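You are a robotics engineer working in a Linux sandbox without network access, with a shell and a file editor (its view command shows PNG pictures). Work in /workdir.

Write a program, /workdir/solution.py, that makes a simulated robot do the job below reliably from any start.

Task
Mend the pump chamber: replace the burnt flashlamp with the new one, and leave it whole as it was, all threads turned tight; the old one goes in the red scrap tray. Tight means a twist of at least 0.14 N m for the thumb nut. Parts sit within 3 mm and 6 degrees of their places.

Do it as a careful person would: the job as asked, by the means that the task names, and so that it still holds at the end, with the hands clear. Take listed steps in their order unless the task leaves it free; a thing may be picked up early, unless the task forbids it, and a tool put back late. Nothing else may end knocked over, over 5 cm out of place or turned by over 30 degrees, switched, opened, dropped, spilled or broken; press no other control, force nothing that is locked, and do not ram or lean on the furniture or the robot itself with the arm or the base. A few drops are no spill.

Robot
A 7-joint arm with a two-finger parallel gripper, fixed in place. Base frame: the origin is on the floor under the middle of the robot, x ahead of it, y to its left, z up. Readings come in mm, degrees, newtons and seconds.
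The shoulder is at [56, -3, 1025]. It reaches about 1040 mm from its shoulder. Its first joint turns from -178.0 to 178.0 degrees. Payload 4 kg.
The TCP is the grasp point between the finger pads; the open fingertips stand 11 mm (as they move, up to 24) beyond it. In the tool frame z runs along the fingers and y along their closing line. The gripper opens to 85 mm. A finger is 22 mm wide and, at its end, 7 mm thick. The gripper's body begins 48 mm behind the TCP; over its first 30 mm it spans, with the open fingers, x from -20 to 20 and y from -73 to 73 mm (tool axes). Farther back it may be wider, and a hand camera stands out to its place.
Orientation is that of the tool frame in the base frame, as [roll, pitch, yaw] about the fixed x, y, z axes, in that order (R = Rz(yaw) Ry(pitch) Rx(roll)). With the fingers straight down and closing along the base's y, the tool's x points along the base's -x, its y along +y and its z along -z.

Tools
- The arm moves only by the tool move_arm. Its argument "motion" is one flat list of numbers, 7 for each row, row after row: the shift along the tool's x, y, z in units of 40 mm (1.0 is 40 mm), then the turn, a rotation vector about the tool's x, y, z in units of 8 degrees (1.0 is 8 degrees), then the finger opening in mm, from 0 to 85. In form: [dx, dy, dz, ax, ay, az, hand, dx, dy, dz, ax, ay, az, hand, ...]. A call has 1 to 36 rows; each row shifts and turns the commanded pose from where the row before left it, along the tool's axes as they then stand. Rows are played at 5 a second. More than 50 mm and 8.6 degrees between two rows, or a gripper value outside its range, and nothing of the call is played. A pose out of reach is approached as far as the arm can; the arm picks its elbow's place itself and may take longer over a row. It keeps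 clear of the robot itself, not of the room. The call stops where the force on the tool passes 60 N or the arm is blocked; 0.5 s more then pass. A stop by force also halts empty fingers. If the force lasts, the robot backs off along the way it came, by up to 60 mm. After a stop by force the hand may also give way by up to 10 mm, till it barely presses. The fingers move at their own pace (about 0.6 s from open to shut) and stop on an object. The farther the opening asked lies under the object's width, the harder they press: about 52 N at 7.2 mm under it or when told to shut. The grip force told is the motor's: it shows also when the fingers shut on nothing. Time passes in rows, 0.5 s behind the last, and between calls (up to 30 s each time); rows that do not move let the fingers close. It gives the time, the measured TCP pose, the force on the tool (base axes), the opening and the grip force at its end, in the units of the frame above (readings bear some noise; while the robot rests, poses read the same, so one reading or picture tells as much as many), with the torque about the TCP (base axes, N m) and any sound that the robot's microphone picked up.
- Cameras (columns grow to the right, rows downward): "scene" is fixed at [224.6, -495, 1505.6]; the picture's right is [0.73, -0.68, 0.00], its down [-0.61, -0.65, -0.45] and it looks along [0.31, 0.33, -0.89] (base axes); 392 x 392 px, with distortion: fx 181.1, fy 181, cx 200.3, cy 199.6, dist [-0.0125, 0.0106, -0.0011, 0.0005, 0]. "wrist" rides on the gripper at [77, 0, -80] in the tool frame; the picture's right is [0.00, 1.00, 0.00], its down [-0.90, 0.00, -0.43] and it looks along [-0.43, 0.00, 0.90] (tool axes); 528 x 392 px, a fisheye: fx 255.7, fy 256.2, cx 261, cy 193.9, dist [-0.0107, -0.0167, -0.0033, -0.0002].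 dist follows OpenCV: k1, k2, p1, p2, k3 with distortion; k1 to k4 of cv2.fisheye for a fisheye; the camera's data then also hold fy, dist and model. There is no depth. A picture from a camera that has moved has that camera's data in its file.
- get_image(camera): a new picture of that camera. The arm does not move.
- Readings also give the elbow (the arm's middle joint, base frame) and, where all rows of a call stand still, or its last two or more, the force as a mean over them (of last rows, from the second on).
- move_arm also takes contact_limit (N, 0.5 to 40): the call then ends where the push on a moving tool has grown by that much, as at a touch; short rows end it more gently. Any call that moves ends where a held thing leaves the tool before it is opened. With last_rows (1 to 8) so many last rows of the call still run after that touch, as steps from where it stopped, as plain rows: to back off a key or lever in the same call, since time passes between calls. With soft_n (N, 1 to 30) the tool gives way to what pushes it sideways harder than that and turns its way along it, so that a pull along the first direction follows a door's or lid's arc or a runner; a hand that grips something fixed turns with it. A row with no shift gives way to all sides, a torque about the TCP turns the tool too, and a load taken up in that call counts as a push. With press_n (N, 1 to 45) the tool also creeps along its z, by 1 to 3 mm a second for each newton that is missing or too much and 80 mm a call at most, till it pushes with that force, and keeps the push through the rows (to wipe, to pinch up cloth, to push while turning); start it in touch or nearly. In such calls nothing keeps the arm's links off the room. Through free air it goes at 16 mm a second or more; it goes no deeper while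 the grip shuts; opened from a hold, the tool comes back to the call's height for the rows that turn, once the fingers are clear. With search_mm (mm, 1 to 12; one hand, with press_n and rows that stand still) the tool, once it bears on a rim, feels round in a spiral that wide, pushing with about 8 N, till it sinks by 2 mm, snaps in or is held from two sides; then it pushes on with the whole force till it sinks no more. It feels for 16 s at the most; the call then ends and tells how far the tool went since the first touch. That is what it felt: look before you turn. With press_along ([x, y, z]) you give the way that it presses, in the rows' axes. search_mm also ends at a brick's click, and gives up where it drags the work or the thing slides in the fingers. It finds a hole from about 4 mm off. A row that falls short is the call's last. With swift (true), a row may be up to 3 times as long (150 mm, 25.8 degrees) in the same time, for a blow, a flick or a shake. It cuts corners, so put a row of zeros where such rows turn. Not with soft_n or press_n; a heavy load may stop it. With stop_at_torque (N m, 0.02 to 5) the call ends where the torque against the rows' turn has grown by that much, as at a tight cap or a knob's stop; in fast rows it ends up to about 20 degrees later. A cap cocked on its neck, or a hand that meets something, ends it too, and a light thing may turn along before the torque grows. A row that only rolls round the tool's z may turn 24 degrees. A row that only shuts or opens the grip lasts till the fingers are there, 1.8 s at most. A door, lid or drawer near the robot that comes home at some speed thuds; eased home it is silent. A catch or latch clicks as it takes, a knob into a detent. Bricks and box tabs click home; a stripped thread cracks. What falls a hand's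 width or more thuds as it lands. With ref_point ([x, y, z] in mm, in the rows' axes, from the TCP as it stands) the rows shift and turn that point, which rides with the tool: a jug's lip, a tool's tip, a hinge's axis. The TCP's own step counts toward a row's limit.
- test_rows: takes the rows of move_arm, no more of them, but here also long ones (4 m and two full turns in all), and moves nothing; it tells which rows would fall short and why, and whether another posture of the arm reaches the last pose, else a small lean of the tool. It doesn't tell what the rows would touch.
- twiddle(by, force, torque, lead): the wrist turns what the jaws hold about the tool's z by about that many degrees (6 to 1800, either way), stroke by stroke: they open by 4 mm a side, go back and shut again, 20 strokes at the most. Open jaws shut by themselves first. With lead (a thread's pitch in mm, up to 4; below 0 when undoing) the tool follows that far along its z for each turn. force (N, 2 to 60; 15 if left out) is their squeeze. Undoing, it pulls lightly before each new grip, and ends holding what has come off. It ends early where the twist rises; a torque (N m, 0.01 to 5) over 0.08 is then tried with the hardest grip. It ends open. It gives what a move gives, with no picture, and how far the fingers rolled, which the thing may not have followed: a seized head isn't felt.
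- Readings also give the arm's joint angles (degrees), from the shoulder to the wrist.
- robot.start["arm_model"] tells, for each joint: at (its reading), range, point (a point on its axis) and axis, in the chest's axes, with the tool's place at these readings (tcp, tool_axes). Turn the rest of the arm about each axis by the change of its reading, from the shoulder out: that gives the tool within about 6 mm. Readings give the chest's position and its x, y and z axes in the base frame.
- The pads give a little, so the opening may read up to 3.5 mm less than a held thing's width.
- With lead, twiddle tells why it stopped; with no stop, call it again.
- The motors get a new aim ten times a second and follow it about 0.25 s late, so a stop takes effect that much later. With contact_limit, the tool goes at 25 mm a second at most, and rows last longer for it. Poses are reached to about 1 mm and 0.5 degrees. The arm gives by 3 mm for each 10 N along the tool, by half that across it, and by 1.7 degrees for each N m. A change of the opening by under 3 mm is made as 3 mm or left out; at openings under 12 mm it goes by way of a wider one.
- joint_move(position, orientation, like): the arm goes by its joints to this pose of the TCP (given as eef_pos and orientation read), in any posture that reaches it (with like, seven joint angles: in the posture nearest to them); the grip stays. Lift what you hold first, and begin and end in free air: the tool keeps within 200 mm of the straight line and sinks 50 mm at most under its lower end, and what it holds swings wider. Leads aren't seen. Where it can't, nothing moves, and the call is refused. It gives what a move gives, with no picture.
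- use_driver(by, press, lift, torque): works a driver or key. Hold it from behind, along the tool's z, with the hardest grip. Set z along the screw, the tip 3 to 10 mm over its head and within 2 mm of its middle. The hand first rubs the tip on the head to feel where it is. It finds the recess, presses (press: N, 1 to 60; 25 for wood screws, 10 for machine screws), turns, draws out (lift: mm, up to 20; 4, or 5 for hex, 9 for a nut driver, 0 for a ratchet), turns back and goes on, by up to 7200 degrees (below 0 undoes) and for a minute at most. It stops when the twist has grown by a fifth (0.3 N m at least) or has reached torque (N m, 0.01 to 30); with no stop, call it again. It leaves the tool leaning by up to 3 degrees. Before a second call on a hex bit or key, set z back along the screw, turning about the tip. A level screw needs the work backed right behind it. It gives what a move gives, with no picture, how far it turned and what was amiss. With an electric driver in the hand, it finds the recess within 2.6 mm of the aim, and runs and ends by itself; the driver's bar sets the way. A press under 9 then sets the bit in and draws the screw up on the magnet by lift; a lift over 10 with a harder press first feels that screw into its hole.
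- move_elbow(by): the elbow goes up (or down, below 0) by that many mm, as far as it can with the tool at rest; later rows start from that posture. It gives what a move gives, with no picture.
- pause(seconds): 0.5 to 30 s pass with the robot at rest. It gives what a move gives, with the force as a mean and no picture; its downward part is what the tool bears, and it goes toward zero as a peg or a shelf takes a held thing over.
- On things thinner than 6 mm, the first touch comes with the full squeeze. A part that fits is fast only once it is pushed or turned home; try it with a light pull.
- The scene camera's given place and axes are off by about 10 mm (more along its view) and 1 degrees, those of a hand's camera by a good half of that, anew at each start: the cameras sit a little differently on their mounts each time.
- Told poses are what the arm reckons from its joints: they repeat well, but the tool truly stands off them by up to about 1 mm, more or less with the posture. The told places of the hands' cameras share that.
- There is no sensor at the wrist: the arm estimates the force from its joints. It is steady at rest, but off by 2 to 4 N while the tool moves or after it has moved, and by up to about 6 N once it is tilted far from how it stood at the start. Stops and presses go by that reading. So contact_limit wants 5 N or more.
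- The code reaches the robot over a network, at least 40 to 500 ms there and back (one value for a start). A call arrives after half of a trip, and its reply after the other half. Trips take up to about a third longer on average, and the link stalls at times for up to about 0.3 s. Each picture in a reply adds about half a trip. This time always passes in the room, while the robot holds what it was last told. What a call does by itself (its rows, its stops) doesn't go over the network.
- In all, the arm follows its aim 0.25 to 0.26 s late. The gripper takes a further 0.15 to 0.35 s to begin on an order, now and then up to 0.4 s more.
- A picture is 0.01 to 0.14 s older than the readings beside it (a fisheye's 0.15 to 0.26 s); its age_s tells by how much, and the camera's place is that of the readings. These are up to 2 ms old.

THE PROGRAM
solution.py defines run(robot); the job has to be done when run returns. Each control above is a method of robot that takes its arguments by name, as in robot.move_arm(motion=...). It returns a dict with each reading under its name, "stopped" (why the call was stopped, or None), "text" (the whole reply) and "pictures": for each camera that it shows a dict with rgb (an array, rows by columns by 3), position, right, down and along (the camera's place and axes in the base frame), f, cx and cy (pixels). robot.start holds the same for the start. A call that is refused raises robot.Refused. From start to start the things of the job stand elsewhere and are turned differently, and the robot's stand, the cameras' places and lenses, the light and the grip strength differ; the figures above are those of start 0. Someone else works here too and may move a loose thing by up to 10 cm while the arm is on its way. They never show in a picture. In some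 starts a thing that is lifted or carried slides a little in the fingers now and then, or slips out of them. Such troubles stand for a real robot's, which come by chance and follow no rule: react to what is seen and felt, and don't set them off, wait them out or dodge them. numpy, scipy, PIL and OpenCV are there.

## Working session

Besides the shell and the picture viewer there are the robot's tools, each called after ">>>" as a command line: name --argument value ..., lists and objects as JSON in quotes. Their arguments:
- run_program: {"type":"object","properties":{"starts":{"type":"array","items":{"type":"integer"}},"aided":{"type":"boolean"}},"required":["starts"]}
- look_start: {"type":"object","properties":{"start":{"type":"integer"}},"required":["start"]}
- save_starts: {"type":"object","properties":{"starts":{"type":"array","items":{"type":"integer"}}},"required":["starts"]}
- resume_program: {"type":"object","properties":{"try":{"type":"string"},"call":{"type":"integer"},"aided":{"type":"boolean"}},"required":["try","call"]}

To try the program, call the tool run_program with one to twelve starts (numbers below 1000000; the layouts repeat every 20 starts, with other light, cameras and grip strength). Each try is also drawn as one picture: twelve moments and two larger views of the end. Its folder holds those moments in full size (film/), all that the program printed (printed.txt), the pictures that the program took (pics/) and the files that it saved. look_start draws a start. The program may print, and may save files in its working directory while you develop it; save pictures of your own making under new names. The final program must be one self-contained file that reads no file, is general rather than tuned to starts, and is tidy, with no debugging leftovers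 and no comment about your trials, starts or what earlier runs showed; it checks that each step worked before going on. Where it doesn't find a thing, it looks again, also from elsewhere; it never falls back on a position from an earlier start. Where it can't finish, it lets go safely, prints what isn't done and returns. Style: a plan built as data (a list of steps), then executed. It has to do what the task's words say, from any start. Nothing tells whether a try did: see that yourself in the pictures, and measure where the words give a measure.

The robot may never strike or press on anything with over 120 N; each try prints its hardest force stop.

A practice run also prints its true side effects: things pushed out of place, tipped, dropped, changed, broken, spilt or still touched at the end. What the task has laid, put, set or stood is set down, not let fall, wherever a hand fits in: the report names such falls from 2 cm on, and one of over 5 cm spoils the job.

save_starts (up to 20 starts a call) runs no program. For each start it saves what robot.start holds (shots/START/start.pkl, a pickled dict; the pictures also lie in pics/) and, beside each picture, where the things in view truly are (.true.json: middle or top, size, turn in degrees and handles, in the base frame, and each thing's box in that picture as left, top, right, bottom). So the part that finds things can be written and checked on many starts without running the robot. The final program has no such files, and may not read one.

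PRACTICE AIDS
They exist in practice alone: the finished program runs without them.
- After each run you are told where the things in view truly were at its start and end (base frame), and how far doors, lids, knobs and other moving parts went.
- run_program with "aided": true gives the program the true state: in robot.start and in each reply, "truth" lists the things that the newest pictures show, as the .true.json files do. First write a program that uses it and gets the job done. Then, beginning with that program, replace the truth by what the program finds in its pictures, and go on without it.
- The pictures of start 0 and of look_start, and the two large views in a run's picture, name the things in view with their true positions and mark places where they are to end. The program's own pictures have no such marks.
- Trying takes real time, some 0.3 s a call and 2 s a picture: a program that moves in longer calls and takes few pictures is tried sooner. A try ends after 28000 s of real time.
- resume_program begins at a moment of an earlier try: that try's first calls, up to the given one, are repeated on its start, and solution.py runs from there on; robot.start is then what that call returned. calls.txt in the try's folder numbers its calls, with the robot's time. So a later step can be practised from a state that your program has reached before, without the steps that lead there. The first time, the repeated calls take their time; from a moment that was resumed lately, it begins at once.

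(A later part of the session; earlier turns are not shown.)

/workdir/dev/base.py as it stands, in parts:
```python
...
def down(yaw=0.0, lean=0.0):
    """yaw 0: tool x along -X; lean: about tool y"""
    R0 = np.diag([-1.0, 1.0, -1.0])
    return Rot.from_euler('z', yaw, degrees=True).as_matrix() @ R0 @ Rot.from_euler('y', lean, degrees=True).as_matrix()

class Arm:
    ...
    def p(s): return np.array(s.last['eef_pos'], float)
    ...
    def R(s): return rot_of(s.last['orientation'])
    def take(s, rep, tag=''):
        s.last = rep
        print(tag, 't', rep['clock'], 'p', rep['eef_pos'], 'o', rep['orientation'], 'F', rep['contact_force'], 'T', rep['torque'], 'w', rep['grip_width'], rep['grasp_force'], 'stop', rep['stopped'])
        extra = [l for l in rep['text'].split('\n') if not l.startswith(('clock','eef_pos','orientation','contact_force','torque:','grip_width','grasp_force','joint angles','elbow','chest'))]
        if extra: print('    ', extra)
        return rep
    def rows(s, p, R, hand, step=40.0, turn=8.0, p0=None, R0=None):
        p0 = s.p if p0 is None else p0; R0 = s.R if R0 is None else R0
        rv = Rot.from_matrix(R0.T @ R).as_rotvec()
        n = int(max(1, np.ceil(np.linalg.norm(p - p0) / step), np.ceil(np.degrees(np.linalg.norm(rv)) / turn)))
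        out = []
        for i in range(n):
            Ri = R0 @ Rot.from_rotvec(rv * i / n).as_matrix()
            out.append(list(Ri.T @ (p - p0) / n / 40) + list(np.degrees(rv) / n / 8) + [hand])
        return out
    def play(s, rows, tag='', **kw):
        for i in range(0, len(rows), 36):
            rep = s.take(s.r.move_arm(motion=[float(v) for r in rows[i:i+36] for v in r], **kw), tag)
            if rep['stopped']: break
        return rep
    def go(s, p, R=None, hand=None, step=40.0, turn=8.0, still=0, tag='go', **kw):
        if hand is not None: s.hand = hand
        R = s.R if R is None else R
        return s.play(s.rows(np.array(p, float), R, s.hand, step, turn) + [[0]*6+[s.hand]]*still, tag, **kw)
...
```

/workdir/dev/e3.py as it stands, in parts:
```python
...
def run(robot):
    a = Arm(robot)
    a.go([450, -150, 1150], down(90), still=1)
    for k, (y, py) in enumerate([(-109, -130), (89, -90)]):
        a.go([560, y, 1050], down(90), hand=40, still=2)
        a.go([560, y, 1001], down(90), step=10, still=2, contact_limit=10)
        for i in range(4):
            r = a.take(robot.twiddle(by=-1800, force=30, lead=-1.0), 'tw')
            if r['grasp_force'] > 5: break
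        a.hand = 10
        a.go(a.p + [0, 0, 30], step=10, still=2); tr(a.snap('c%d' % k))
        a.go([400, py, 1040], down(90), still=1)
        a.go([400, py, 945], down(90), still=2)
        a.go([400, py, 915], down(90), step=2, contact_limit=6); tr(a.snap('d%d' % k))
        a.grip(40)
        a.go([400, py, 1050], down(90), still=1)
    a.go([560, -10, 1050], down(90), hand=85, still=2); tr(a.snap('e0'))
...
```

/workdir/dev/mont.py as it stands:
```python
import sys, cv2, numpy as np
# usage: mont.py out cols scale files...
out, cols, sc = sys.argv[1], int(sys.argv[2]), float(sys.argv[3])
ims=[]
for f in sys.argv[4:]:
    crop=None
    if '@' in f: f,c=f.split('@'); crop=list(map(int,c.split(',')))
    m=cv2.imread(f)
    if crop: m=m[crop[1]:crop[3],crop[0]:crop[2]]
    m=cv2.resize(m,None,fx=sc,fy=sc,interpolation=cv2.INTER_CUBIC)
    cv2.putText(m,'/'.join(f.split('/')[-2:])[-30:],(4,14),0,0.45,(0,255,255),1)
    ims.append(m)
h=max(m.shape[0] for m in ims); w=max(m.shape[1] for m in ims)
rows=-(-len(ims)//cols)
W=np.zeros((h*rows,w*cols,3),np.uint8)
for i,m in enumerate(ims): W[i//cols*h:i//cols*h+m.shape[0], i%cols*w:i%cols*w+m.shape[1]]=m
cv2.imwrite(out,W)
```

```bash
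cd /workdir; R=runs/005_start0; grep -v "new flashlamp" $R/printed.txt | cut -c1-260 | head -70
```

```text
go t 3.3 p [450.1, -150.1, 1150.3] o [179.8, 0.0, -90.1] F [0.0, -1.2, 1.0] T [0.11, 0.04, 0.14] w 85.2 0.1 stop None
     ["joints allow a turn about the tool's z of: [110.0, -290.0]"]
go t 5.3 p [560.4, -108.9, 1050.6] o [-179.7, 0.1, -90.1] F [0.2, -1.5, -0.3] T [0.08, 0.14, -0.04] w 40.4 0.1 stop None
     ['mean force: [-0.17, -1.49, -0.7]', "joints allow a turn about the tool's z of: [100.0, -290.0]"]
go t 8.5 p [559.6, -108.9, 1001.1] o [-179.7, 0.1, -90.1] F [-0.5, -0.8, 0.9] T [0.12, 0.0, 0.03] w 40.4 0.0 stop None
     ['mean force: [-0.55, -0.8, 0.98]', "joints allow a turn about the tool's z of: [100.0, -300.0]"]
tw t 71.2 p [560.9, -108.9, 1004.1] o [-179.8, 0.6, -169.6] F [-2.3, -0.3, 0.9] T [0.02, -0.25, -0.06] w 32.4 0.1 stop None
     ['mean force: [-2.25, -0.35, 0.9]', 'fingers rolled: -820.0', 'strokes: 5']
tw t 140.9 p [560.5, -109.2, 1006.2] o [179.4, 0.7, -179.9] F [-1.5, 0.3, -2.7] T [0.01, -0.22, -0.06] w 32.4 0.0 stop None
     ['mean force: [-1.52, 0.25, -2.68]', 'fingers rolled: -710.0', 'strokes: 5']
tw t 208.6 p [559.9, -108.8, 1013.0] o [179.6, 0.3, 179.8] F [0.4, -0.8, -0.7] T [0.04, -0.03, 0.12] w 22.0 51.5 stop it has come off its thread and is still held
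     ['fingers rolled: -720.0', 'strokes: 5', 'stopped: it has come off its thread and is still held']
go t 210.3 p [559.6, -108.7, 1043.1] o [179.6, 0.3, 179.8] F [-0.1, -1.3, -1.9] T [0.03, 0.03, -0.18] w 22.0 52.0 stop None
     ['mean force: [-0.46, -1.39, -1.61]', "joints allow a turn about the tool's z of: [360.0, -20.0]"]
       {'name': 'chamber cover', 'centre': [560.0, -10.0, 950.0], 'size': [216.0, 57.0, 48.0], 'yaw': -90.0, 'tilt': 0, 'foot_top_z': [926.0, 974.0]}
       {'name': 'thumb nut', 'centre': [560.0, 89.0, 984.0], 'size': [22.0, 22.0, 21.0], 'yaw': -90.0, 'tilt': 0, 'foot_top_z': [974.0, 995.0]}
       {'name': 'thumb nut', 'centre': [560.0, -109.0, 1026.0], 'size': [22.0, 22.0, 21.0], 'yaw': 2.0, 'tilt': 1, 'foot_top_z': [1015.0, 1037.0]}
go t 213.1 p [490.9, -117.4, 1041.2] o [-179.9, 0.4, -142.0] F [-1.6, -1.2, 0.2] T [0.15, -0.05, 0.02] w 22.0 51.8 stop None
     ['out of reach, approached as far as the arm can: row 6 (row 6: joint 6, 7 at its end (1 is at the shoulder); short by 11.0 mm and 7.0 degrees)', "joints allow a turn about the tool's z of: [360.0, 0.0]"]
go t 214.1 p [488.7, -116.0, 1038.7] o [-179.9, 0.4, -141.3] F [-0.5, -0.9, 0.1] T [0.09, -0.04, 0.05] w 22.0 51.3 stop None
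     ['out of reach, approached as far as the arm can: row 1 (row 1: joint 6, 7 at its end (1 is at the shoulder); short by 16.0 mm and 7.0 degrees)', "joints allow a turn about the tool's z of: [360.0, 0.0]"]
go t 222.2 p [450.4, -101.8, 992.1] o [-177.9, 1.1, -128.8] F [-0.4, 0.5, 1.9] T [-0.07, -0.08, -0.08] w 22.0 52.2 stop None
     ["joints allow a turn about the tool's z of: [360.0, 0.0]"]
go t 230.1 p [412.2, -81.4, 946.4] o [-175.4, 0.1, -116.2] F [-0.9, -1.7, -0.5] T [0.32, -0.24, -0.22] w 22.0 51.9 stop None
     ["joints allow a turn about the tool's z of: [360.0, 0.0]"]
go t 232.1 p [406.8, -77.2, 939.6] o [-175.4, 0.1, -114.1] F [-0.7, -0.6, 0.2] T [0.05, -0.22, -0.11] w 22.0 51.7 stop None
     ["joints allow a turn about the tool's z of: [360.0, 0.0]"]
       {'name': 'chamber cover', 'centre': [560.0, -10.0, 950.0], 'size': [216.0, 57.0, 48.0], 'yaw': -90.0, 'tilt': 0, 'foot_top_z': [926.0, 974.0]}
       {'name': 'thumb nut', 'centre': [560.0, 89.0, 984.0], 'size': [22.0, 22.0, 21.0], 'yaw': -90.0, 'tilt': 0, 'foot_top_z': [974.0, 995.0]}
       {'name': 'thumb nut', 'centre': [408.0, -78.0, 922.0], 'size': [22.0, 22.0, 21.0], 'yaw': 68.0, 'tilt': 5, 'foot_top_z': [911.0, 934.0]}
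grip t 234.1 p [406.8, -77.2, 939.7] o [-175.4, 0.1, -114.1] F [-0.7, -0.7, 0.5] T [0.05, -0.2, -0.1] w 40.4 0.0 stop None
     ['mean force: [-0.72, -0.63, 0.46]', "joints allow a turn about the tool's z of: [360.0, 0.0]"]
go t 235.1 p [406.8, -77.2, 939.7] o [-175.4, 0.1, -114.1] F [-0.7, -0.6, 0.6] T [0.05, -0.21, -0.1] w 40.4 0.0 stop None
     ['out of reach, approached as far as the arm can: row 1 (row 1: joint 6, 7 at its end (1 is at the shoulder); short by 32.0 mm and 6.0 degrees)', "joints allow a turn about the tool's z of: [360.0, 0.0]"]
go t 236.1 p [411.7, -67.7, 943.8] o [-175.4, 0.1, -113.1] F [-1.3, -1.6, 0.3] T [0.1, -0.25, -0.07] w 40.4 0.1 stop None
     ['out of reach, approached as far as the arm can: row 1 (row 1: joint 6, 7 at its end (1 is at the shoulder); short by 24.0 mm and 3.0 degrees)', "joints allow a turn about the tool's z of: [360.0, 0.0]"]
go t 237.5 p [417.3, -59.3, 945.9] o [-175.1, 0.1, -112.3] F [-2.1, -1.2, -0.3] T [0.16, -0.43, -0.07] w 40.4 0.1 stop None
     ['out of reach, approached as far as the arm can: row 2 (row 2: joint 6, 7 at its end (1 is at the shoulder); short by 10.0 mm and 1.0 degrees)', "joints allow a turn about the tool's z of: [360.0, 0.0]"]
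tw t 240.4 p [417.2, -59.3, 946.3] o [-175.1, 0.1, -112.3] F [0.5, 0.3, 1.5] T [-0.04, -0.09, -0.02] w 0.0 38.1 stop the jaws are shut, and hold nothing
     ['mean force: [0.53, 0.26, 1.41]', 'fingers rolled: 0.0', 'strokes: 0', 'stopped: the jaws are shut, and hold nothing']
go t 242.1 p [416.3, -58.6, 957.1] o [-175.1, 0.1, -112.3] F [-1.4, -0.4, -0.4] T [-0.03, -0.23, -0.07] w 10.0 0.0 stop None
     ['out of reach, approached as far as the arm can: row 2 (row 2: joint 6, 7 at its end (1 is at the shoulder); short by 9.0 mm and 0.0 degrees)', "joints allow a turn about the tool's z of: [360.0, 0.0]"]
       {'name': 'chamber cover', 'centre': [560.0, -10.0, 950.0], 'size': [216.0, 57.0, 48.0], 'yaw': -90.0, 'tilt': 0, 'foot_top_z': [926.0, 974.0]}
       {'name': 'thumb nut', 'centre': [560.0, 89.0, 984.0], 'size': [22.0, 22.0, 21.0], 'yaw': -90.0, 'tilt': 0, 'foot_top_z': [974.0, 995.0]}
       {'name': 'thumb nut', 'centre': [412.0, -80.0, 911.0], 'size': [22.0, 22.0, 21.0], 'yaw': 66.0, 'tilt': 0, 'foot_top_z': [901.0, 922.0]}
go t 243.6 p [415.3, -57.9, 958.2] o [-175.1, 0.1, -112.3] F [-2.8, -0.2, 0.5] T [0.06, -0.36, -0.04] w 10.0 0.0 stop None
     ['out of reach, approached as far as the arm can: row 1 (row 1: joint 6, 7 at its end (1 is at the shoulder); short by 29.0 mm and 7.0 degrees)', "joints allow a turn about the tool's z of: [360.0, 0.0]"]
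go t 244.6 p [414.7, -57.2, 957.0] o [-175.1, 0.1, -112.3] F [-2.2, -0.5, -0.2] T [0.21, -0.31, -0.07] w 10.0 0.0 stop None
     ['out of reach, approached as far as the arm can: row 1 (row 1: joint 6, 7 at its end (1 is at the shoulder); short by 12.0 mm and 7.0 degrees)', "joints allow a turn about the tool's z of: [360.0, 0.0]"]
go t 245.8 p [412.3, -57.2, 955.5] o [-175.1, 0.1, -111.8] F [-0.7, 1.2, -0.2] T [-0.08, -0.23, -0.12] w 10.0 0.0 stop None
     ['out of reach, approached as far as the arm can: row 2 (row 2: joint 6, 7 at its end (1 is at the shoulder); short by 3.0 mm and 1.0 degrees)', "joints allow a turn about the tool's z of: [360.0, 0.0]"]
       {'name': 'chamber cover', 'centre': [560.0, -10.0, 950.0], 'size': [216.0, 57.0, 48.0], 'yaw': -90.0, 'tilt': 0, 'foot_top_z': [926.0, 974.0]}
       {'name': 'thumb nut', 'centre': [560.0, 89.0, 984.0], 'size': [22.0, 22.0, 21.0], 'yaw': -90.0, 'tilt': 0, 'foot_top_z': [974.0, 995.0]}
       {'name': 'thumb nut', 'centre': [412.0, -80.0, 911.0], 'size': [22.0, 22.0, 21.0], 'yaw': 66.0, 'tilt': 0, 'foot_top_z': [901.0, 922.0]}
grip t 247.9 p [412.4, -57.0, 955.5] o [-175.3, -0.4, -111.8] F [-0.4, -1.2, -0.2] T [0.21, -0.19, -0.07] w 40.0 0.1 stop None
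     ['mean force: [-0.51, -0.67, -0.19]', "joints allow a turn about the tool's z of: [360.0, 0.0]"]
go t 248.9 p [412.0, -56.9, 956.8] o [-174.7, -0.1, -111.3] F [-1.3, -2.1, -0.5] T [0.3, -0.28, -0.03] w 40.0 0.0 stop None
     ['out of reach, approached as far as the arm can: row 1 (row 1: joint 6, 7 at its end (1 is at the shoulder); short by 33.0 mm and 7.0 degrees)', "joints allow a turn about the tool's z of: [360.0, 0.0]"]
go t 250.4 p [412.4, -55.5, 956.5] o [-174.9, -0.2, -111.4] F [-0.6, -1.7, -1.6] T [0.25, -0.07, 0.02] w 85.2 0.0 stop None
     ['out of reach, approached as far as the arm can: row 1 (row 1: joint 6, 7 at its end (1 is at the shoulder); short by 35.0 mm and 4.0 degrees)', "joints allow a turn about the tool's z of: [360.0, 0.0]"]
       {'name': 'chamber cover', 'centre': [560.0, -10.0, 950.0], 'size': [216.0, 57.0, 48.0], 'yaw': -90.0, 'tilt': 0, 'foot_top_z': [926.0, 974.0]}
       {'name': 'thumb nut', 'centre': [560.0, 89.0, 984.0], 'size': [22.0, 22.0, 21.0], 'yaw': -90.0, 'tilt': 0, 'foot_top_z': [974.0, 995.0]}
       {'name': 'thumb nut', 'centre': [412.0, -80.0, 911.0], 'size': [22.0, 22.0, 21.0], 'yaw': 66.0, 'tilt': 0, 'foot_top_z': [901.0, 922.0]}
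go t 251.9 p [413.9, -54.2, 956.7] o [-175.0, -0.2, -111.4] F [-1.0, -2.6, -0.1] T [0.4, -0.09, 0.0] w 85.2 0.1 stop None
     ['out of reach, approached as far as the arm can: row 1 (row 1: joint 6, 7 at its end (1 is at the shoulder); short by 8.0 mm and 1.0 degrees)', "joints allow a turn about the tool's z of: [360.0, 0.0]"]
       {'name': 'chamber cover', 'centre': [560.0, -10.0, 950.0], 'size': [216.0, 57.0, 48.0], 'yaw': -90.0, 'tilt': 0, 'foot_top_z': [926.0, 974.0]}
       {'name': 'thumb nut', 'centre': [560.0, 89.0, 984.0], 'size': [22.0, 22.0, 21.0], 'yaw': -90.0, 'tilt': 0, 'foot_top_z': [974.0, 995.0]}
       {'name': 'thumb nut', 'centre': [412.0, -80.0, 911.0], 'size': [22.0, 22.0, 21.0], 'yaw': 66.0, 'tilt': 0, 'foot_top_z': [901.0, 922.0]}
grip t 253.8 p [413.9, -54.2, 956.7] o [-174.9, -0.2, -111.4] F [-1.0, -2.5, -0.2] T [0.39, -0.06, -0.01] w 45.2 0.0 stop None
     ['mean force: [-0.96, -2.52, -0.15]', "joints allow a turn about the tool's z of: [360.0, 0.0]"]
```

```bash
cd /workdir; head -8 runs/005_start0/calls.txt; python3 - <<'EOF'
s=open('dev/base.py').read()
old=s[s.index("    def rows("):s.index("    def play(")]
new='''    def roll(s, p, R, j7):
        psi = np.degrees(np.arctan2(-R[0, 1], R[1, 1]))
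        az = np.degrees(np.arctan2(p[1], p[0] - 56))
        return psi + 360 * np.round((j7 + 180 + az - psi) / 360)
    def rows(s, p, R, hand, step=40.0, turn=8.0, p0=None, R0=None):
        p0 = s.p if p0 is None else p0; R0 = s.R if R0 is None else R0
        a0 = s.roll(p0, R0, s.last['joint angles'][6]); a1 = s.roll(p, R, 0)
        T0 = Rot.from_matrix(down(a0).T @ R0).as_rotvec(); T1 = Rot.from_matrix(down(a1).T @ R).as_rotvec()
        n = int(max(1, np.ceil(np.linalg.norm(p - p0) / step), np.ceil(np.hypot(a1 - a0, np.degrees(np.linalg.norm(T1 - T0))) / turn)))
        out = []; Ri = R0
        for i in range(1, n + 1):
            Rn = down(a0 + (a1 - a0) * i / n) @ Rot.from_rotvec(T0 + (T1 - T0) * i / n).as_matrix()
            out.append(list(Ri.T @ (p - p0) / n / 40) + list(np.degrees(Rot.from_matrix(Ri.T @ Rn).as_rotvec()) / 8) + [hand])
            Ri = Rn
        return out
'''
s=s.replace(old,new)
s=s.replace("'elbow','chest'))]","'elbow','chest','joints allow','mean force'))]")
s+='''
def tr(rep, skip=('laser','filter','post','tray','rest','new flash')):
    for t in rep['truth']:
        if not any(n in t['name'] for n in skip): print('      ', ' '.join(str(v) for v in t.values()))
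'''
open('dev/base.py','w').write(s)
e=open('dev/e3.py').read()
e=e[e.index('def run'):]
e=e.replace("    a.go([450, -150, 1150], down(90), still=1)\n","")
e=e.replace("""        a.go([560, y, 1050], down(90), hand=40, still=2)
        a.go([560, y, 1001], down(90), step=10, still=2, contact_limit=10)
        for i in range(4):
""","""        if k:
            a.go([560, y, 1050], down(90), hand=40, still=2)
            a.go([560, y, 1001], down(90), step=10, still=2, contact_limit=10)
        for i in range(4*k):
""")
open('dev/e3.py','w').write(e)
EOF
cat dev/base.py dev/e3.py > solution.py
```

```text
1 3.3 s move_arm
2 5.3 s move_arm
3 8.5 s move_arm
4 71.2 s twiddle
5 140.9 s twiddle
6 208.6 s twiddle
7 210.3 s move_arm
8 210.7 s get_image
```

>>> resume_program --try "runs/005_start0" --call 6 --aided true

```text
start 0: the program ran to its end; ended at 521 s after 57 calls; force stops 0; side effects: none; picture: runs/006_start0/film.png
truly, at the start (base frame, mm): new flashlamp middle [416.0, -298.0, 926.0], turned -89.0 degrees; chamber cover middle [560.0, -10.0, 950.0], turned -90.0 degrees; thumb nut middle [560.0, 89.0, 984.0], turned -90.0 degrees; thumb nut middle [560.0, -109.0, 984.0], turned -90.0 degrees; red scrap tray top [541.0, -300.0, 904.0], turned -69.0 degrees; lamp rest middle [416.0, -298.0, 914.0], turned -89.0 degrees; scrap tray middle [541.0, -300.0, 911.0], turned -69.0 degrees
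truly, at the end (base frame, mm): new flashlamp middle [416.0, -298.0, 926.0], turned -89.0 degrees; reflector hood middle [560.0, -10.0, 946.0], turned -90.0 degrees; chamber cover middle [465.0, -10.0, 925.0], turned -90.0 degrees; contact clip middle [560.0, 55.0, 954.0], turned -90.0 degrees; thumb nut middle [400.0, -90.0, 911.0], turned 101.0 degrees; contact clip middle [560.0, -75.0, 954.0], turned -90.0 degrees; thumb nut middle [400.0, -131.0, 911.0], turned 92.0 degrees; burnt flashlamp middle [560.0, -10.0, 950.0], turned -90.0 degrees; red scrap tray top [541.0, -300.0, 904.0], turned -69.0 degrees; laser safety glasses middle [722.0, -30.0, 925.0], turned -80.0 degrees; long steel post middle [670.0, -190.0, 952.0], turned -90.0 degrees; short steel post middle [740.0, -230.0, 940.0], turned -90.0 degrees; scrap tray middle [541.0, -300.0, 911.0], turned -69.0 degrees; lamp rest middle [416.0, -298.0, 914.0], turned -89.0 degrees; laser power knob middle [914.0, -10.0, 955.0], turned to 135.0 degrees (shut 0.0, open 270.0); laser switch middle [914.0, 70.0, 960.0], turned to 0.0 degrees (shut 0.0, open 90.0)
truly, parts that move: laser power knob turns from 0 (shut) to 270 (open) degrees: 135 at the start, 135 to 135 on the way, 135 at the end; laser switch turns from 0 (shut) to 90 (open) degrees: 0 at the start, 0 to 0 on the way, 0 at the end
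90.0 0 [926.0, 966.0]
       chamber cover [465.0, -10.0, 925.0] [216.0, 57.0, 48.0] -90.0 0 [901.0, 949.0]
       contact clip [560.0, 55.0, 954.0] [18.0, 32.0, 28.0] -90.0 0 [940.0, 968.0]
       thumb nut [400.0, -90.0, 911.0] [22.0, 22.0, 21.0] 101.0 0 [901.0, 922.0]
       contact clip [560.0, -75.0, 954.0] [18.0, 32.0, 28.0] -90.0 0 [940.0, 968.0]
       thumb nut [400.0, -131.0, 911.0] [22.0, 22.0, 21.0] 92.0 0 [901.0, 922.0]
       burnt flashlamp [560.0, -10.0, 950.0] [154.0, 12.0, 12.0] -90.0 0 [944.0, 956.0]
go t 496.6 p [560.3, 50.3, 1020.4] o [180.0, 0.0, -89.9] F [-1.4, -2.4, -1.2] T [0.36, -0.29, -0.12] w 85.2 0.1 stop None
       reflector hood [560.0, -10.0, 946.0] [96.0, 40.0, 40.0] -90.0 0 [926.0, 966.0]
       chamber cover [465.0, -10.0, 925.0] [216.0, 57.0, 48.0] -90.0 0 [901.0, 949.0]
       contact clip [560.0, 55.0, 954.0] [18.0, 32.0, 28.0] -90.0 0 [940.0, 968.0]
       thumb nut [400.0, -90.0, 911.0] [22.0, 22.0, 21.0] 101.0 0 [901.0, 922.0]
       contact clip [560.0, -75.0, 954.0] [18.0, 32.0, 28.0] -90.0 0 [940.0, 968.0]
       thumb nut [400.0, -131.0, 911.0] [22.0, 22.0, 21.0] 92.0 0 [901.0, 922.0]
       burnt flashlamp [560.0, -10.0, 950.0] [154.0, 12.0, 12.0] -90.0 0 [944.0, 956.0]
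go t 499.1 p [559.7, -70.2, 999.9] o [180.0, 0.0, -90.3] F [-0.2, 0.1, 1.2] T [-0.01, -0.09, -0.08] w 85.2 0.1 stop None
go t 503.2 p [559.8, -9.8, 1020.4] o [-179.9, 0.1, 180.0] F [-0.5, 0.1, 0.3] T [-0.04, -0.06, 0.03] w 85.2 0.0 stop None
go t 505.3 p [600.3, -9.9, 999.8] o [179.8, -0.2, 180.0] F [-0.7, -1.5, -1.0] T [0.11, -0.11, 0.17] w 85.2 0.1 stop None
go t 509.4 p [559.6, -10.2, 1020.3] o [179.8, 0.0, -89.9] F [-0.6, -0.8, -0.2] T [0.01, -0.06, 0.05] w 85.2 0.0 stop None
go t 513.0 p [559.8, -10.5, 1020.0] o [179.8, -0.3, -0.1] F [-0.8, -0.3, 0.3] T [-0.03, -0.03, 0.12] w 85.2 0.0 stop None
go t 515.2 p [560.0, -10.2, 1013.8] o [-179.9, 27.3, -0.2] F [-1.7, -0.8, 0.2] T [0.27, -0.07, 0.01] w 85.2 0.1 stop None
     ['out of reach, approached as far as the arm can: row 5 (row 5: joint 6 at its end (1 is at the shoulder); short by 3.0 mm and 8.0 degrees)']
go t 516.8 p [560.9, -13.2, 1014.4] o [-179.9, 27.3, -0.2] F [0.0, 0.3, 1.4] T [0.02, 0.13, 0.12] w 85.2 0.0 stop None
     ['out of reach, approached as far as the arm can: row 1 (row 1: joint 6 at its end (1 is at the shoulder); short by 22.0 mm and 4.0 degrees)']
go t 520.9 p [559.6, -10.3, 1040.3] o [-179.7, 0.2, -89.8] F [0.2, -1.7, 0.6] T [0.31, 0.05, -0.04] w 85.2 0.1 stop None
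```

```bash
cd /workdir; R=$(ls -d runs/* | tail -1); cut -c1-220 $R/printed.txt
```

```text
go t 216.6 p [559.9, -109.0, 1038.6] o [179.7, 0.4, -108.3] F [0.9, -1.6, -1.3] T [0.19, 0.17, 0.01] w 22.0 51.6 stop None
go t 219.6 p [559.7, -109.4, 1044.6] o [179.7, 0.5, 180.0] F [-1.8, -1.9, -0.4] T [0.16, -0.21, 0.04] w 22.0 51.8 stop None
       chamber cover [560.0, -10.0, 950.0] [216.0, 57.0, 48.0] -90.0 0 [926.0, 974.0]
       thumb nut [560.0, 89.0, 984.0] [22.0, 22.0, 21.0] -90.0 0 [974.0, 995.0]
       thumb nut [560.0, -109.0, 1027.0] [22.0, 22.0, 21.0] 2.0 2 [1016.0, 1038.0]
go t 223.5 p [399.9, -128.1, 1039.9] o [179.9, 0.1, -90.3] F [-0.3, -2.2, -0.3] T [0.29, 0.03, -0.05] w 22.0 52.0 stop None
go t 225.3 p [399.5, -130.5, 945.4] o [179.9, -0.1, -89.8] F [-0.2, 0.8, 0.5] T [-0.16, -0.12, 0.0] w 22.0 51.6 stop None
go t 228.3 p [400.2, -131.1, 929.0] o [179.9, -0.1, -89.8] F [0.4, 1.1, 3.9] T [-0.12, 0.01, 0.0] w 22.0 51.5 stop stopped in row 11: the force on the tool changed by as much as was asked; the commanded pose now lies on 
     ["stopped in row 11: the force on the tool changed by as much as was asked; the commanded pose now lies on the row's line, as far along as the tool got"]
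       chamber cover [560.0, -10.0, 950.0] [216.0, 57.0, 48.0] -90.0 0 [926.0, 974.0]
       thumb nut [560.0, 89.0, 984.0] [22.0, 22.0, 21.0] -90.0 0 [974.0, 995.0]
       thumb nut [400.0, -131.0, 912.0] [22.0, 22.0, 21.0] 92.0 1 [901.0, 922.0]
grip t 230.2 p [400.2, -131.2, 929.0] o [179.9, -0.1, -89.8] F [0.6, 0.9, 3.4] T [-0.13, 0.01, 0.01] w 40.4 0.0 stop None
go t 232.0 p [399.2, -130.1, 1050.6] o [-179.7, 0.3, -90.3] F [-1.1, 0.6, -0.5] T [-0.13, -0.2, -0.08] w 40.4 0.1 stop None
go t 234.6 p [560.3, 89.2, 1048.7] o [-180.0, 0.1, -90.1] F [-2.0, -0.3, -0.8] T [0.02, -0.3, -0.09] w 40.4 0.1 stop None
go t 237.7 p [559.6, 89.0, 1001.0] o [-180.0, 0.1, -90.1] F [-2.1, -0.2, 0.5] T [0.03, -0.29, -0.08] w 40.4 0.1 stop None
tw t 308.3 p [560.1, 89.1, 1003.4] o [-179.6, 0.5, -149.8] F [-0.2, -0.7, -1.1] T [0.13, -0.17, 0.04] w 32.4 0.0 stop None
     ['fingers rolled: -841.0', 'strokes: 6']
tw t 378.0 p [560.8, 89.2, 1006.2] o [179.7, 0.8, -149.8] F [-2.4, 0.1, -0.8] T [-0.01, -0.49, 0.01] w 32.4 0.0 stop None
     ['fingers rolled: -720.0', 'strokes: 5']
tw t 444.6 p [559.8, 88.8, 1013.2] o [179.7, 0.3, -150.3] F [-1.1, -1.6, 0.0] T [0.0, -0.27, -0.03] w 21.6 51.7 stop it has come off its thread and is still held
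     ['fingers rolled: -720.0', 'strokes: 5', 'stopped: it has come off its thread and is still held']
go t 452.6 p [560.4, 88.8, 1038.8] o [179.7, 0.5, -78.2] F [-1.7, -0.2, -3.9] T [0.02, -0.26, 0.05] w 21.6 52.1 stop None
go t 455.6 p [559.9, 88.8, 1044.4] o [179.6, 0.3, -150.2] F [-1.0, -0.7, -1.1] T [-0.05, -0.11, -0.03] w 21.6 51.6 stop None
       chamber cover [560.0, -10.0, 950.0] [216.0, 57.0, 48.0] -90.0 0 [926.0, 974.0]
       thumb nut [560.0, 89.0, 1027.0] [22.0, 22.0, 21.0] 40.0 1 [1016.0, 1038.0]
       thumb nut [400.0, -131.0, 911.0] [22.0, 22.0, 21.0] 92.0 0 [901.0, 922.0]
go t 458.6 p [399.7, -89.7, 1040.5] o [179.8, 0.0, -90.2] F [-0.4, -1.3, -1.5] T [0.24, -0.15, -0.12] w 21.6 52.2 stop None
go t 460.4 p [400.1, -90.4, 944.9] o [-179.8, -0.1, -90.0] F [0.1, -1.1, -0.4] T [0.19, -0.06, -0.13] w 21.6 51.5 stop None
go t 463.4 p [400.4, -89.9, 928.9] o [-179.9, -0.1, -90.0] F [-2.0, -2.5, 0.5] T [0.17, -0.29, -0.1] w 21.6 51.6 stop stopped in row 11: the force on the tool changed by as much as was asked; the commanded pose now lies 
     ["stopped in row 11: the force on the tool changed by as much as was asked; the commanded pose now lies on the row's line, as far along as the tool got"]
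       chamber cover [560.0, -10.0, 950.0] [216.0, 57.0, 48.0] -90.0 0 [926.0, 974.0]
       thumb nut [400.0, -90.0, 912.0] [22.0, 22.0, 21.0] 100.0 1 [901.0, 922.0]
       thumb nut [400.0, -131.0, 911.0] [22.0, 22.0, 21.0] 92.0 0 [901.0, 922.0]
grip t 465.4 p [400.5, -90.0, 928.9] o [-179.9, -0.1, -90.0] F [-1.8, -2.6, 0.1] T [0.21, -0.29, -0.1] w 40.0 0.0 stop None
go t 467.2 p [399.7, -90.3, 1050.4] o [-179.9, 0.2, -90.1] F [-0.6, -1.3, 1.8] T [0.03, -0.05, 0.12] w 40.0 0.0 stop None
go t 469.4 p [559.9, -9.6, 1048.9] o [179.7, 0.0, -89.9] F [-2.8, 0.7, 0.4] T [-0.17, -0.44, -0.13] w 85.2 0.1 stop None
       chamber cover [560.0, -10.0, 950.0] [216.0, 57.0, 48.0] -90.0 0 [926.0, 974.0]
       thumb nut [400.0, -90.0, 911.0] [22.0, 22.0, 21.0] 101.0 0 [901.0, 922.0]
       thumb nut [400.0, -131.0, 911.0] [22.0, 22.0, 21.0] 92.0 0 [901.0, 922.0]
go t 474.4 p [560.2, -10.4, 968.1] o [179.7, 0.0, -89.9] F [-0.8, -0.5, 0.5] T [0.0, -0.19, 0.11] w 85.2 0.1 stop None
       chamber cover [560.0, -10.0, 950.0] [216.0, 57.0, 48.0] -90.0 0 [926.0, 974.0]
       thumb nut [400.0, -90.0, 911.0] [22.0, 22.0, 21.0] 101.0 0 [901.0, 922.0]
       thumb nut [400.0, -131.0, 911.0] [22.0, 22.0, 21.0] 92.0 0 [901.0, 922.0]
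grip t 476.2 p [560.2, -10.4, 968.4] o [179.8, 0.0, -89.9] F [-0.2, -1.1, 1.7] T [0.12, -0.12, 0.2] w 56.8 51.7 stop None
       chamber cover [559.0, -10.0, 950.0] [216.0, 57.0, 48.0] -90.0 0 [926.0, 974.0]
       thumb nut [400.0, -90.0, 911.0] [22.0, 22.0, 21.0] 101.0 0 [901.0, 922.0]
       thumb nut [400.0, -131.0, 911.0] [22.0, 22.0, 21.0] 92.0 0 [901.0, 922.0]
go t 481.2 p [560.1, -9.6, 1050.2] o [-179.7, 0.0, -89.9] F [-2.5, -0.7, -6.1] T [0.15, -0.36, -0.11] w 56.8 51.6 stop None
       chamber cover [560.0, -10.0, 1031.0] [216.0, 57.0, 48.0] -90.0 0 [1007.0, 1056.0]
       thumb nut [400.0, -90.0, 911.0] [22.0, 22.0, 21.0] 101.0 0 [901.0, 922.0]
       thumb nut [400.0, -131.0, 911.0] [22.0, 22.0, 21.0] 92.0 0 [901.0, 922.0]
go t 483.5 p [464.7, -9.8, 1050.1] o [179.9, 0.0, -90.4] F [-2.4, -0.3, -3.9] T [0.04, -0.43, 0.08] w 56.8 52.1 stop None
       reflector hood [560.0, -10.0, 946.0] [96.0, 40.0, 40.0] -90.0 0 [926.0, 966.0]
       chamber cover [464.0, -10.0, 1031.0] [216.0, 57.0, 48.0] -91.0 0 [1007.0, 1055.0]
       contact clip [560.0, 55.0, 954.0] [18.0, 32.0, 28.0] -90.0 0 [940.0, 968.0]
       thumb nut [400.0, -90.0, 911.0] [22.0, 22.0, 21.0] 101.0 0 [901.0, 922.0]
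       contact clip [560.0, -75.0, 954.0] [18.0, 32.0, 28.0] -90.0 0 [940.0, 968.0]
       thumb nut [400.0, -131.0, 911.0] [22.0, 22.0, 21.0] 92.0 0 [901.0, 922.0]
       burnt flashlamp [560.0, -10.0, 950.0] [154.0, 12.0, 12.0] -90.0 0 [944.0, 956.0]
go t 485.8 p [464.9, -10.5, 960.0] o [180.0, 0.0, -89.9] F [-0.5, 0.0, -4.3] T [-0.14, -0.14, 0.06] w 56.8 51.6 stop None
go t 488.4 p [465.4, -10.0, 948.8] o [180.0, 0.0, -89.9] F [-2.9, -2.2, -3.2] T [0.03, -0.47, 0.09] w 56.8 51.9 stop stopped in row 9: the force on the tool changed by as much as was asked; the commanded pose now lies on
     ["stopped in row 9: the force on the tool changed by as much as was asked; the commanded pose now lies on the row's line, as far along as the tool got"]
       reflector hood [560.0, -10.0, 946.0] [96.0, 40.0, 40.0] -90.0 0 [926.0, 966.0]
       chamber cover [465.0, -10.0, 925.0] [216.0, 57.0, 48.0] -90.0 0 [901.0, 949.0]
       contact clip [560.0, 55.0, 954.0] [18.0, 32.0, 28.0] -90.0 0 [940.0, 968.0]
       thumb nut [400.0, -90.0, 911.0] [22.0, 22.0, 21.0] 101.0 0 [901.0, 922.0]
       contact clip [560.0, -75.0, 954.0] [18.0, 32.0, 28.0] -90.0 0 [940.0, 968.0]
       thumb nut [400.0, -131.0, 911.0] [22.0, 22.0, 21.0] 92.0 0 [901.0, 922.0]
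       burnt flashlamp [560.0, -10.0, 950.0] [154.0, 12.0, 12.0] -90.0 0 [944.0, 956.0]
grip t 490.3 p [465.6, -10.0, 949.0] o [-179.9, 0.0, -89.9] F [-2.0, -1.6, -0.5] T [0.1, -0.32, 0.01] w 85.2 0.0 stop None
go t 492.1 p [464.1, -10.5, 1050.4] o [-179.9, 0.0, -89.9] F [-2.5, -0.3, -0.1] T [0.07, -0.38, -0.01] w 85.2 0.0 stop None
       reflector hood [560.0, -10.0, 946.0] [96.0, 40.0, 40.0] -90.0 0 [926.0, 966.0]
       chamber cover [465.0, -10.0, 925.0] [216.0, 57.0, 48.0] -90.0 0 [901.0, 949.0]
       contact clip [560.0, 55.0, 954.0] [18.0, 32.0, 28.0] -90.0 0 [940.0, 968.0]
       thumb nut [400.0, -90.0, 911.0] [22.0, 22.0, 21.0] 101.0 0 [901.0, 922.0]
       contact clip [560.0, -75.0, 954.0] [18.0, 32.0, 28.0] -90.0 0 [940.0, 968.0]
       thumb nut [400.0, -131.0, 911.0] [22.0, 22.0, 21.0] 92.0 0 [901.0, 922.0]
       burnt flashlamp [560.0, -10.0, 950.0] [154.0, 12.0, 12.0] -90.0 0 [944.0, 956.0]
go t 494.4 p [560.3, -10.1, 1018.7] o [180.0, 0.0, -89.9] F [-0.7, 0.0, -0.5] T [0.05, -0.24, -0.1] w 85.2 0.0 stop None
       reflector hood [560.0, -10.0, 946.0] [96.0, 40.0, 40.0] -90.0 0 [926.0, 966.0]
       chamber cover [465.0, -10.0, 925.0] [216.0, 57.0, 48.0] -90.0 0 [901.0, 949.0]
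       contact clip [560.0, 55.0, 954.0] [18.0, 32.0, 28.0] -90.0 0 [940.0, 968.0]
       thumb nut [400.0, -90.0, 911.0] [22.0, 22.0, 21.0] 101.0 0 [901.0, 922.0]
       contact clip [560.0, -75.0, 954.0] [18.0, 32.0, 28.0] -90.0 0 [940.0, 968.0]
       thumb nut [400.0, -131.0, 911.0] [22.0, 22.0, 21.0] 92.0 0 [901.0, 922.0]
       burnt flashlamp [560.0, -10.0, 950.0] [154.0, 12.0, 12.0] -90.0 0 [944.0, 956.0]
go t 496.6 p [560.3, 50.3, 1020.4] o [180.0, 0.0, -89.9] F [-1.4, -2.4, -1.2] T [0.36, -0.29, -0.12] w 85.2 0.1 stop None
       reflector hood [560.0, -10.0, 946.0] [96.0, 40.0, 40.0] -90.0 0 [926.0, 966.0]
       chamber cover [465.0, -10.0, 925.0] [216.0, 57.0, 48.0] -90.0 0 [901.0, 949.0]
       contact clip [560.0, 55.0, 954.0] [18.0, 32.0, 28.0] -90.0 0 [940.0, 968.0]
       thumb nut [400.0, -90.0, 911.0] [22.0, 22.0, 21.0] 101.0 0 [901.0, 922.0]
       contact clip [560.0, -75.0, 954.0] [18.0, 32.0, 28.0] -90.0 0 [940.0, 968.0]
       thumb nut [400.0, -131.0, 911.0] [22.0, 22.0, 21.0] 92.0 0 [901.0, 922.0]
       burnt flashlamp [560.0, -10.0, 950.0] [154.0, 12.0, 12.0] -90.0 0 [944.0, 956.0]
go t 499.1 p [559.7, -70.2, 999.9] o [180.0, 0.0, -90.3] F [-0.2, 0.1, 1.2] T [-0.01, -0.09, -0.08] w 85.2 0.1 stop None
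go t 503.2 p [559.8, -9.8, 1020.4] o [-179.9, 0.1, 180.0] F [-0.5, 0.1, 0.3] T [-0.04, -0.06, 0.03] w 85.2 0.0 stop None
go t 505.3 p [600.3, -9.9, 999.8] o [179.8, -0.2, 180.0] F [-0.7, -1.5, -1.0] T [0.11, -0.11, 0.17] w 85.2 0.1 stop None
go t 509.4 p [559.6, -10.2, 1020.3] o [179.8, 0.0, -89.9] F [-0.6, -0.8, -0.2] T [0.01, -0.06, 0.05] w 85.2 0.0 stop None
go t 513.0 p [559.8, -10.5, 1020.0] o [179.8, -0.3, -0.1] F [-0.8, -0.3, 0.3] T [-0.03, -0.03, 0.12] w 85.2 0.0 stop None
go t 515.2 p [560.0, -10.2, 1013.8] o [-179.9, 27.3, -0.2] F [-1.7, -0.8, 0.2] T [0.27, -0.07, 0.01] w 85.2 0.1 stop None
     ['out of reach, approached as far as the arm can: row 5 (row 5: joint 6 at its end (1 is at the shoulder); short by 3.0 mm and 8.0 degrees)']
go t 516.8 p [560.9, -13.2, 1014.4] o [-179.9, 27.3, -0.2] F [0.0, 0.3, 1.4] T [0.02, 0.13, 0.12] w 85.2 0.0 stop None
     ['out of reach, approached as far as the arm can: row 1 (row 1: joint 6 at its end (1 is at the shoulder); short by 22.0 mm and 4.0 degrees)']
go t 520.9 p [559.6, -10.3, 1040.3] o [-179.7, 0.2, -89.8] F [0.2, -1.7, 0.6] T [0.31, 0.05, -0.04] w 85.2 0.1 stop None
```

```bash
cd /workdir; R=runs/006_start0; python3 dev/mont.py m.png 2 1.8 $R/f0.png $R/f2.png $R/f3.png $R/f4.png $R/f5.png $R/f6.png; python3 dev/mont.py m2.png 3 1.2 $R/c0.png $R/d0.png $R/e2.png $R/e3.png $R/e4.png $R/e6.png
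```

```text
(no output)
```

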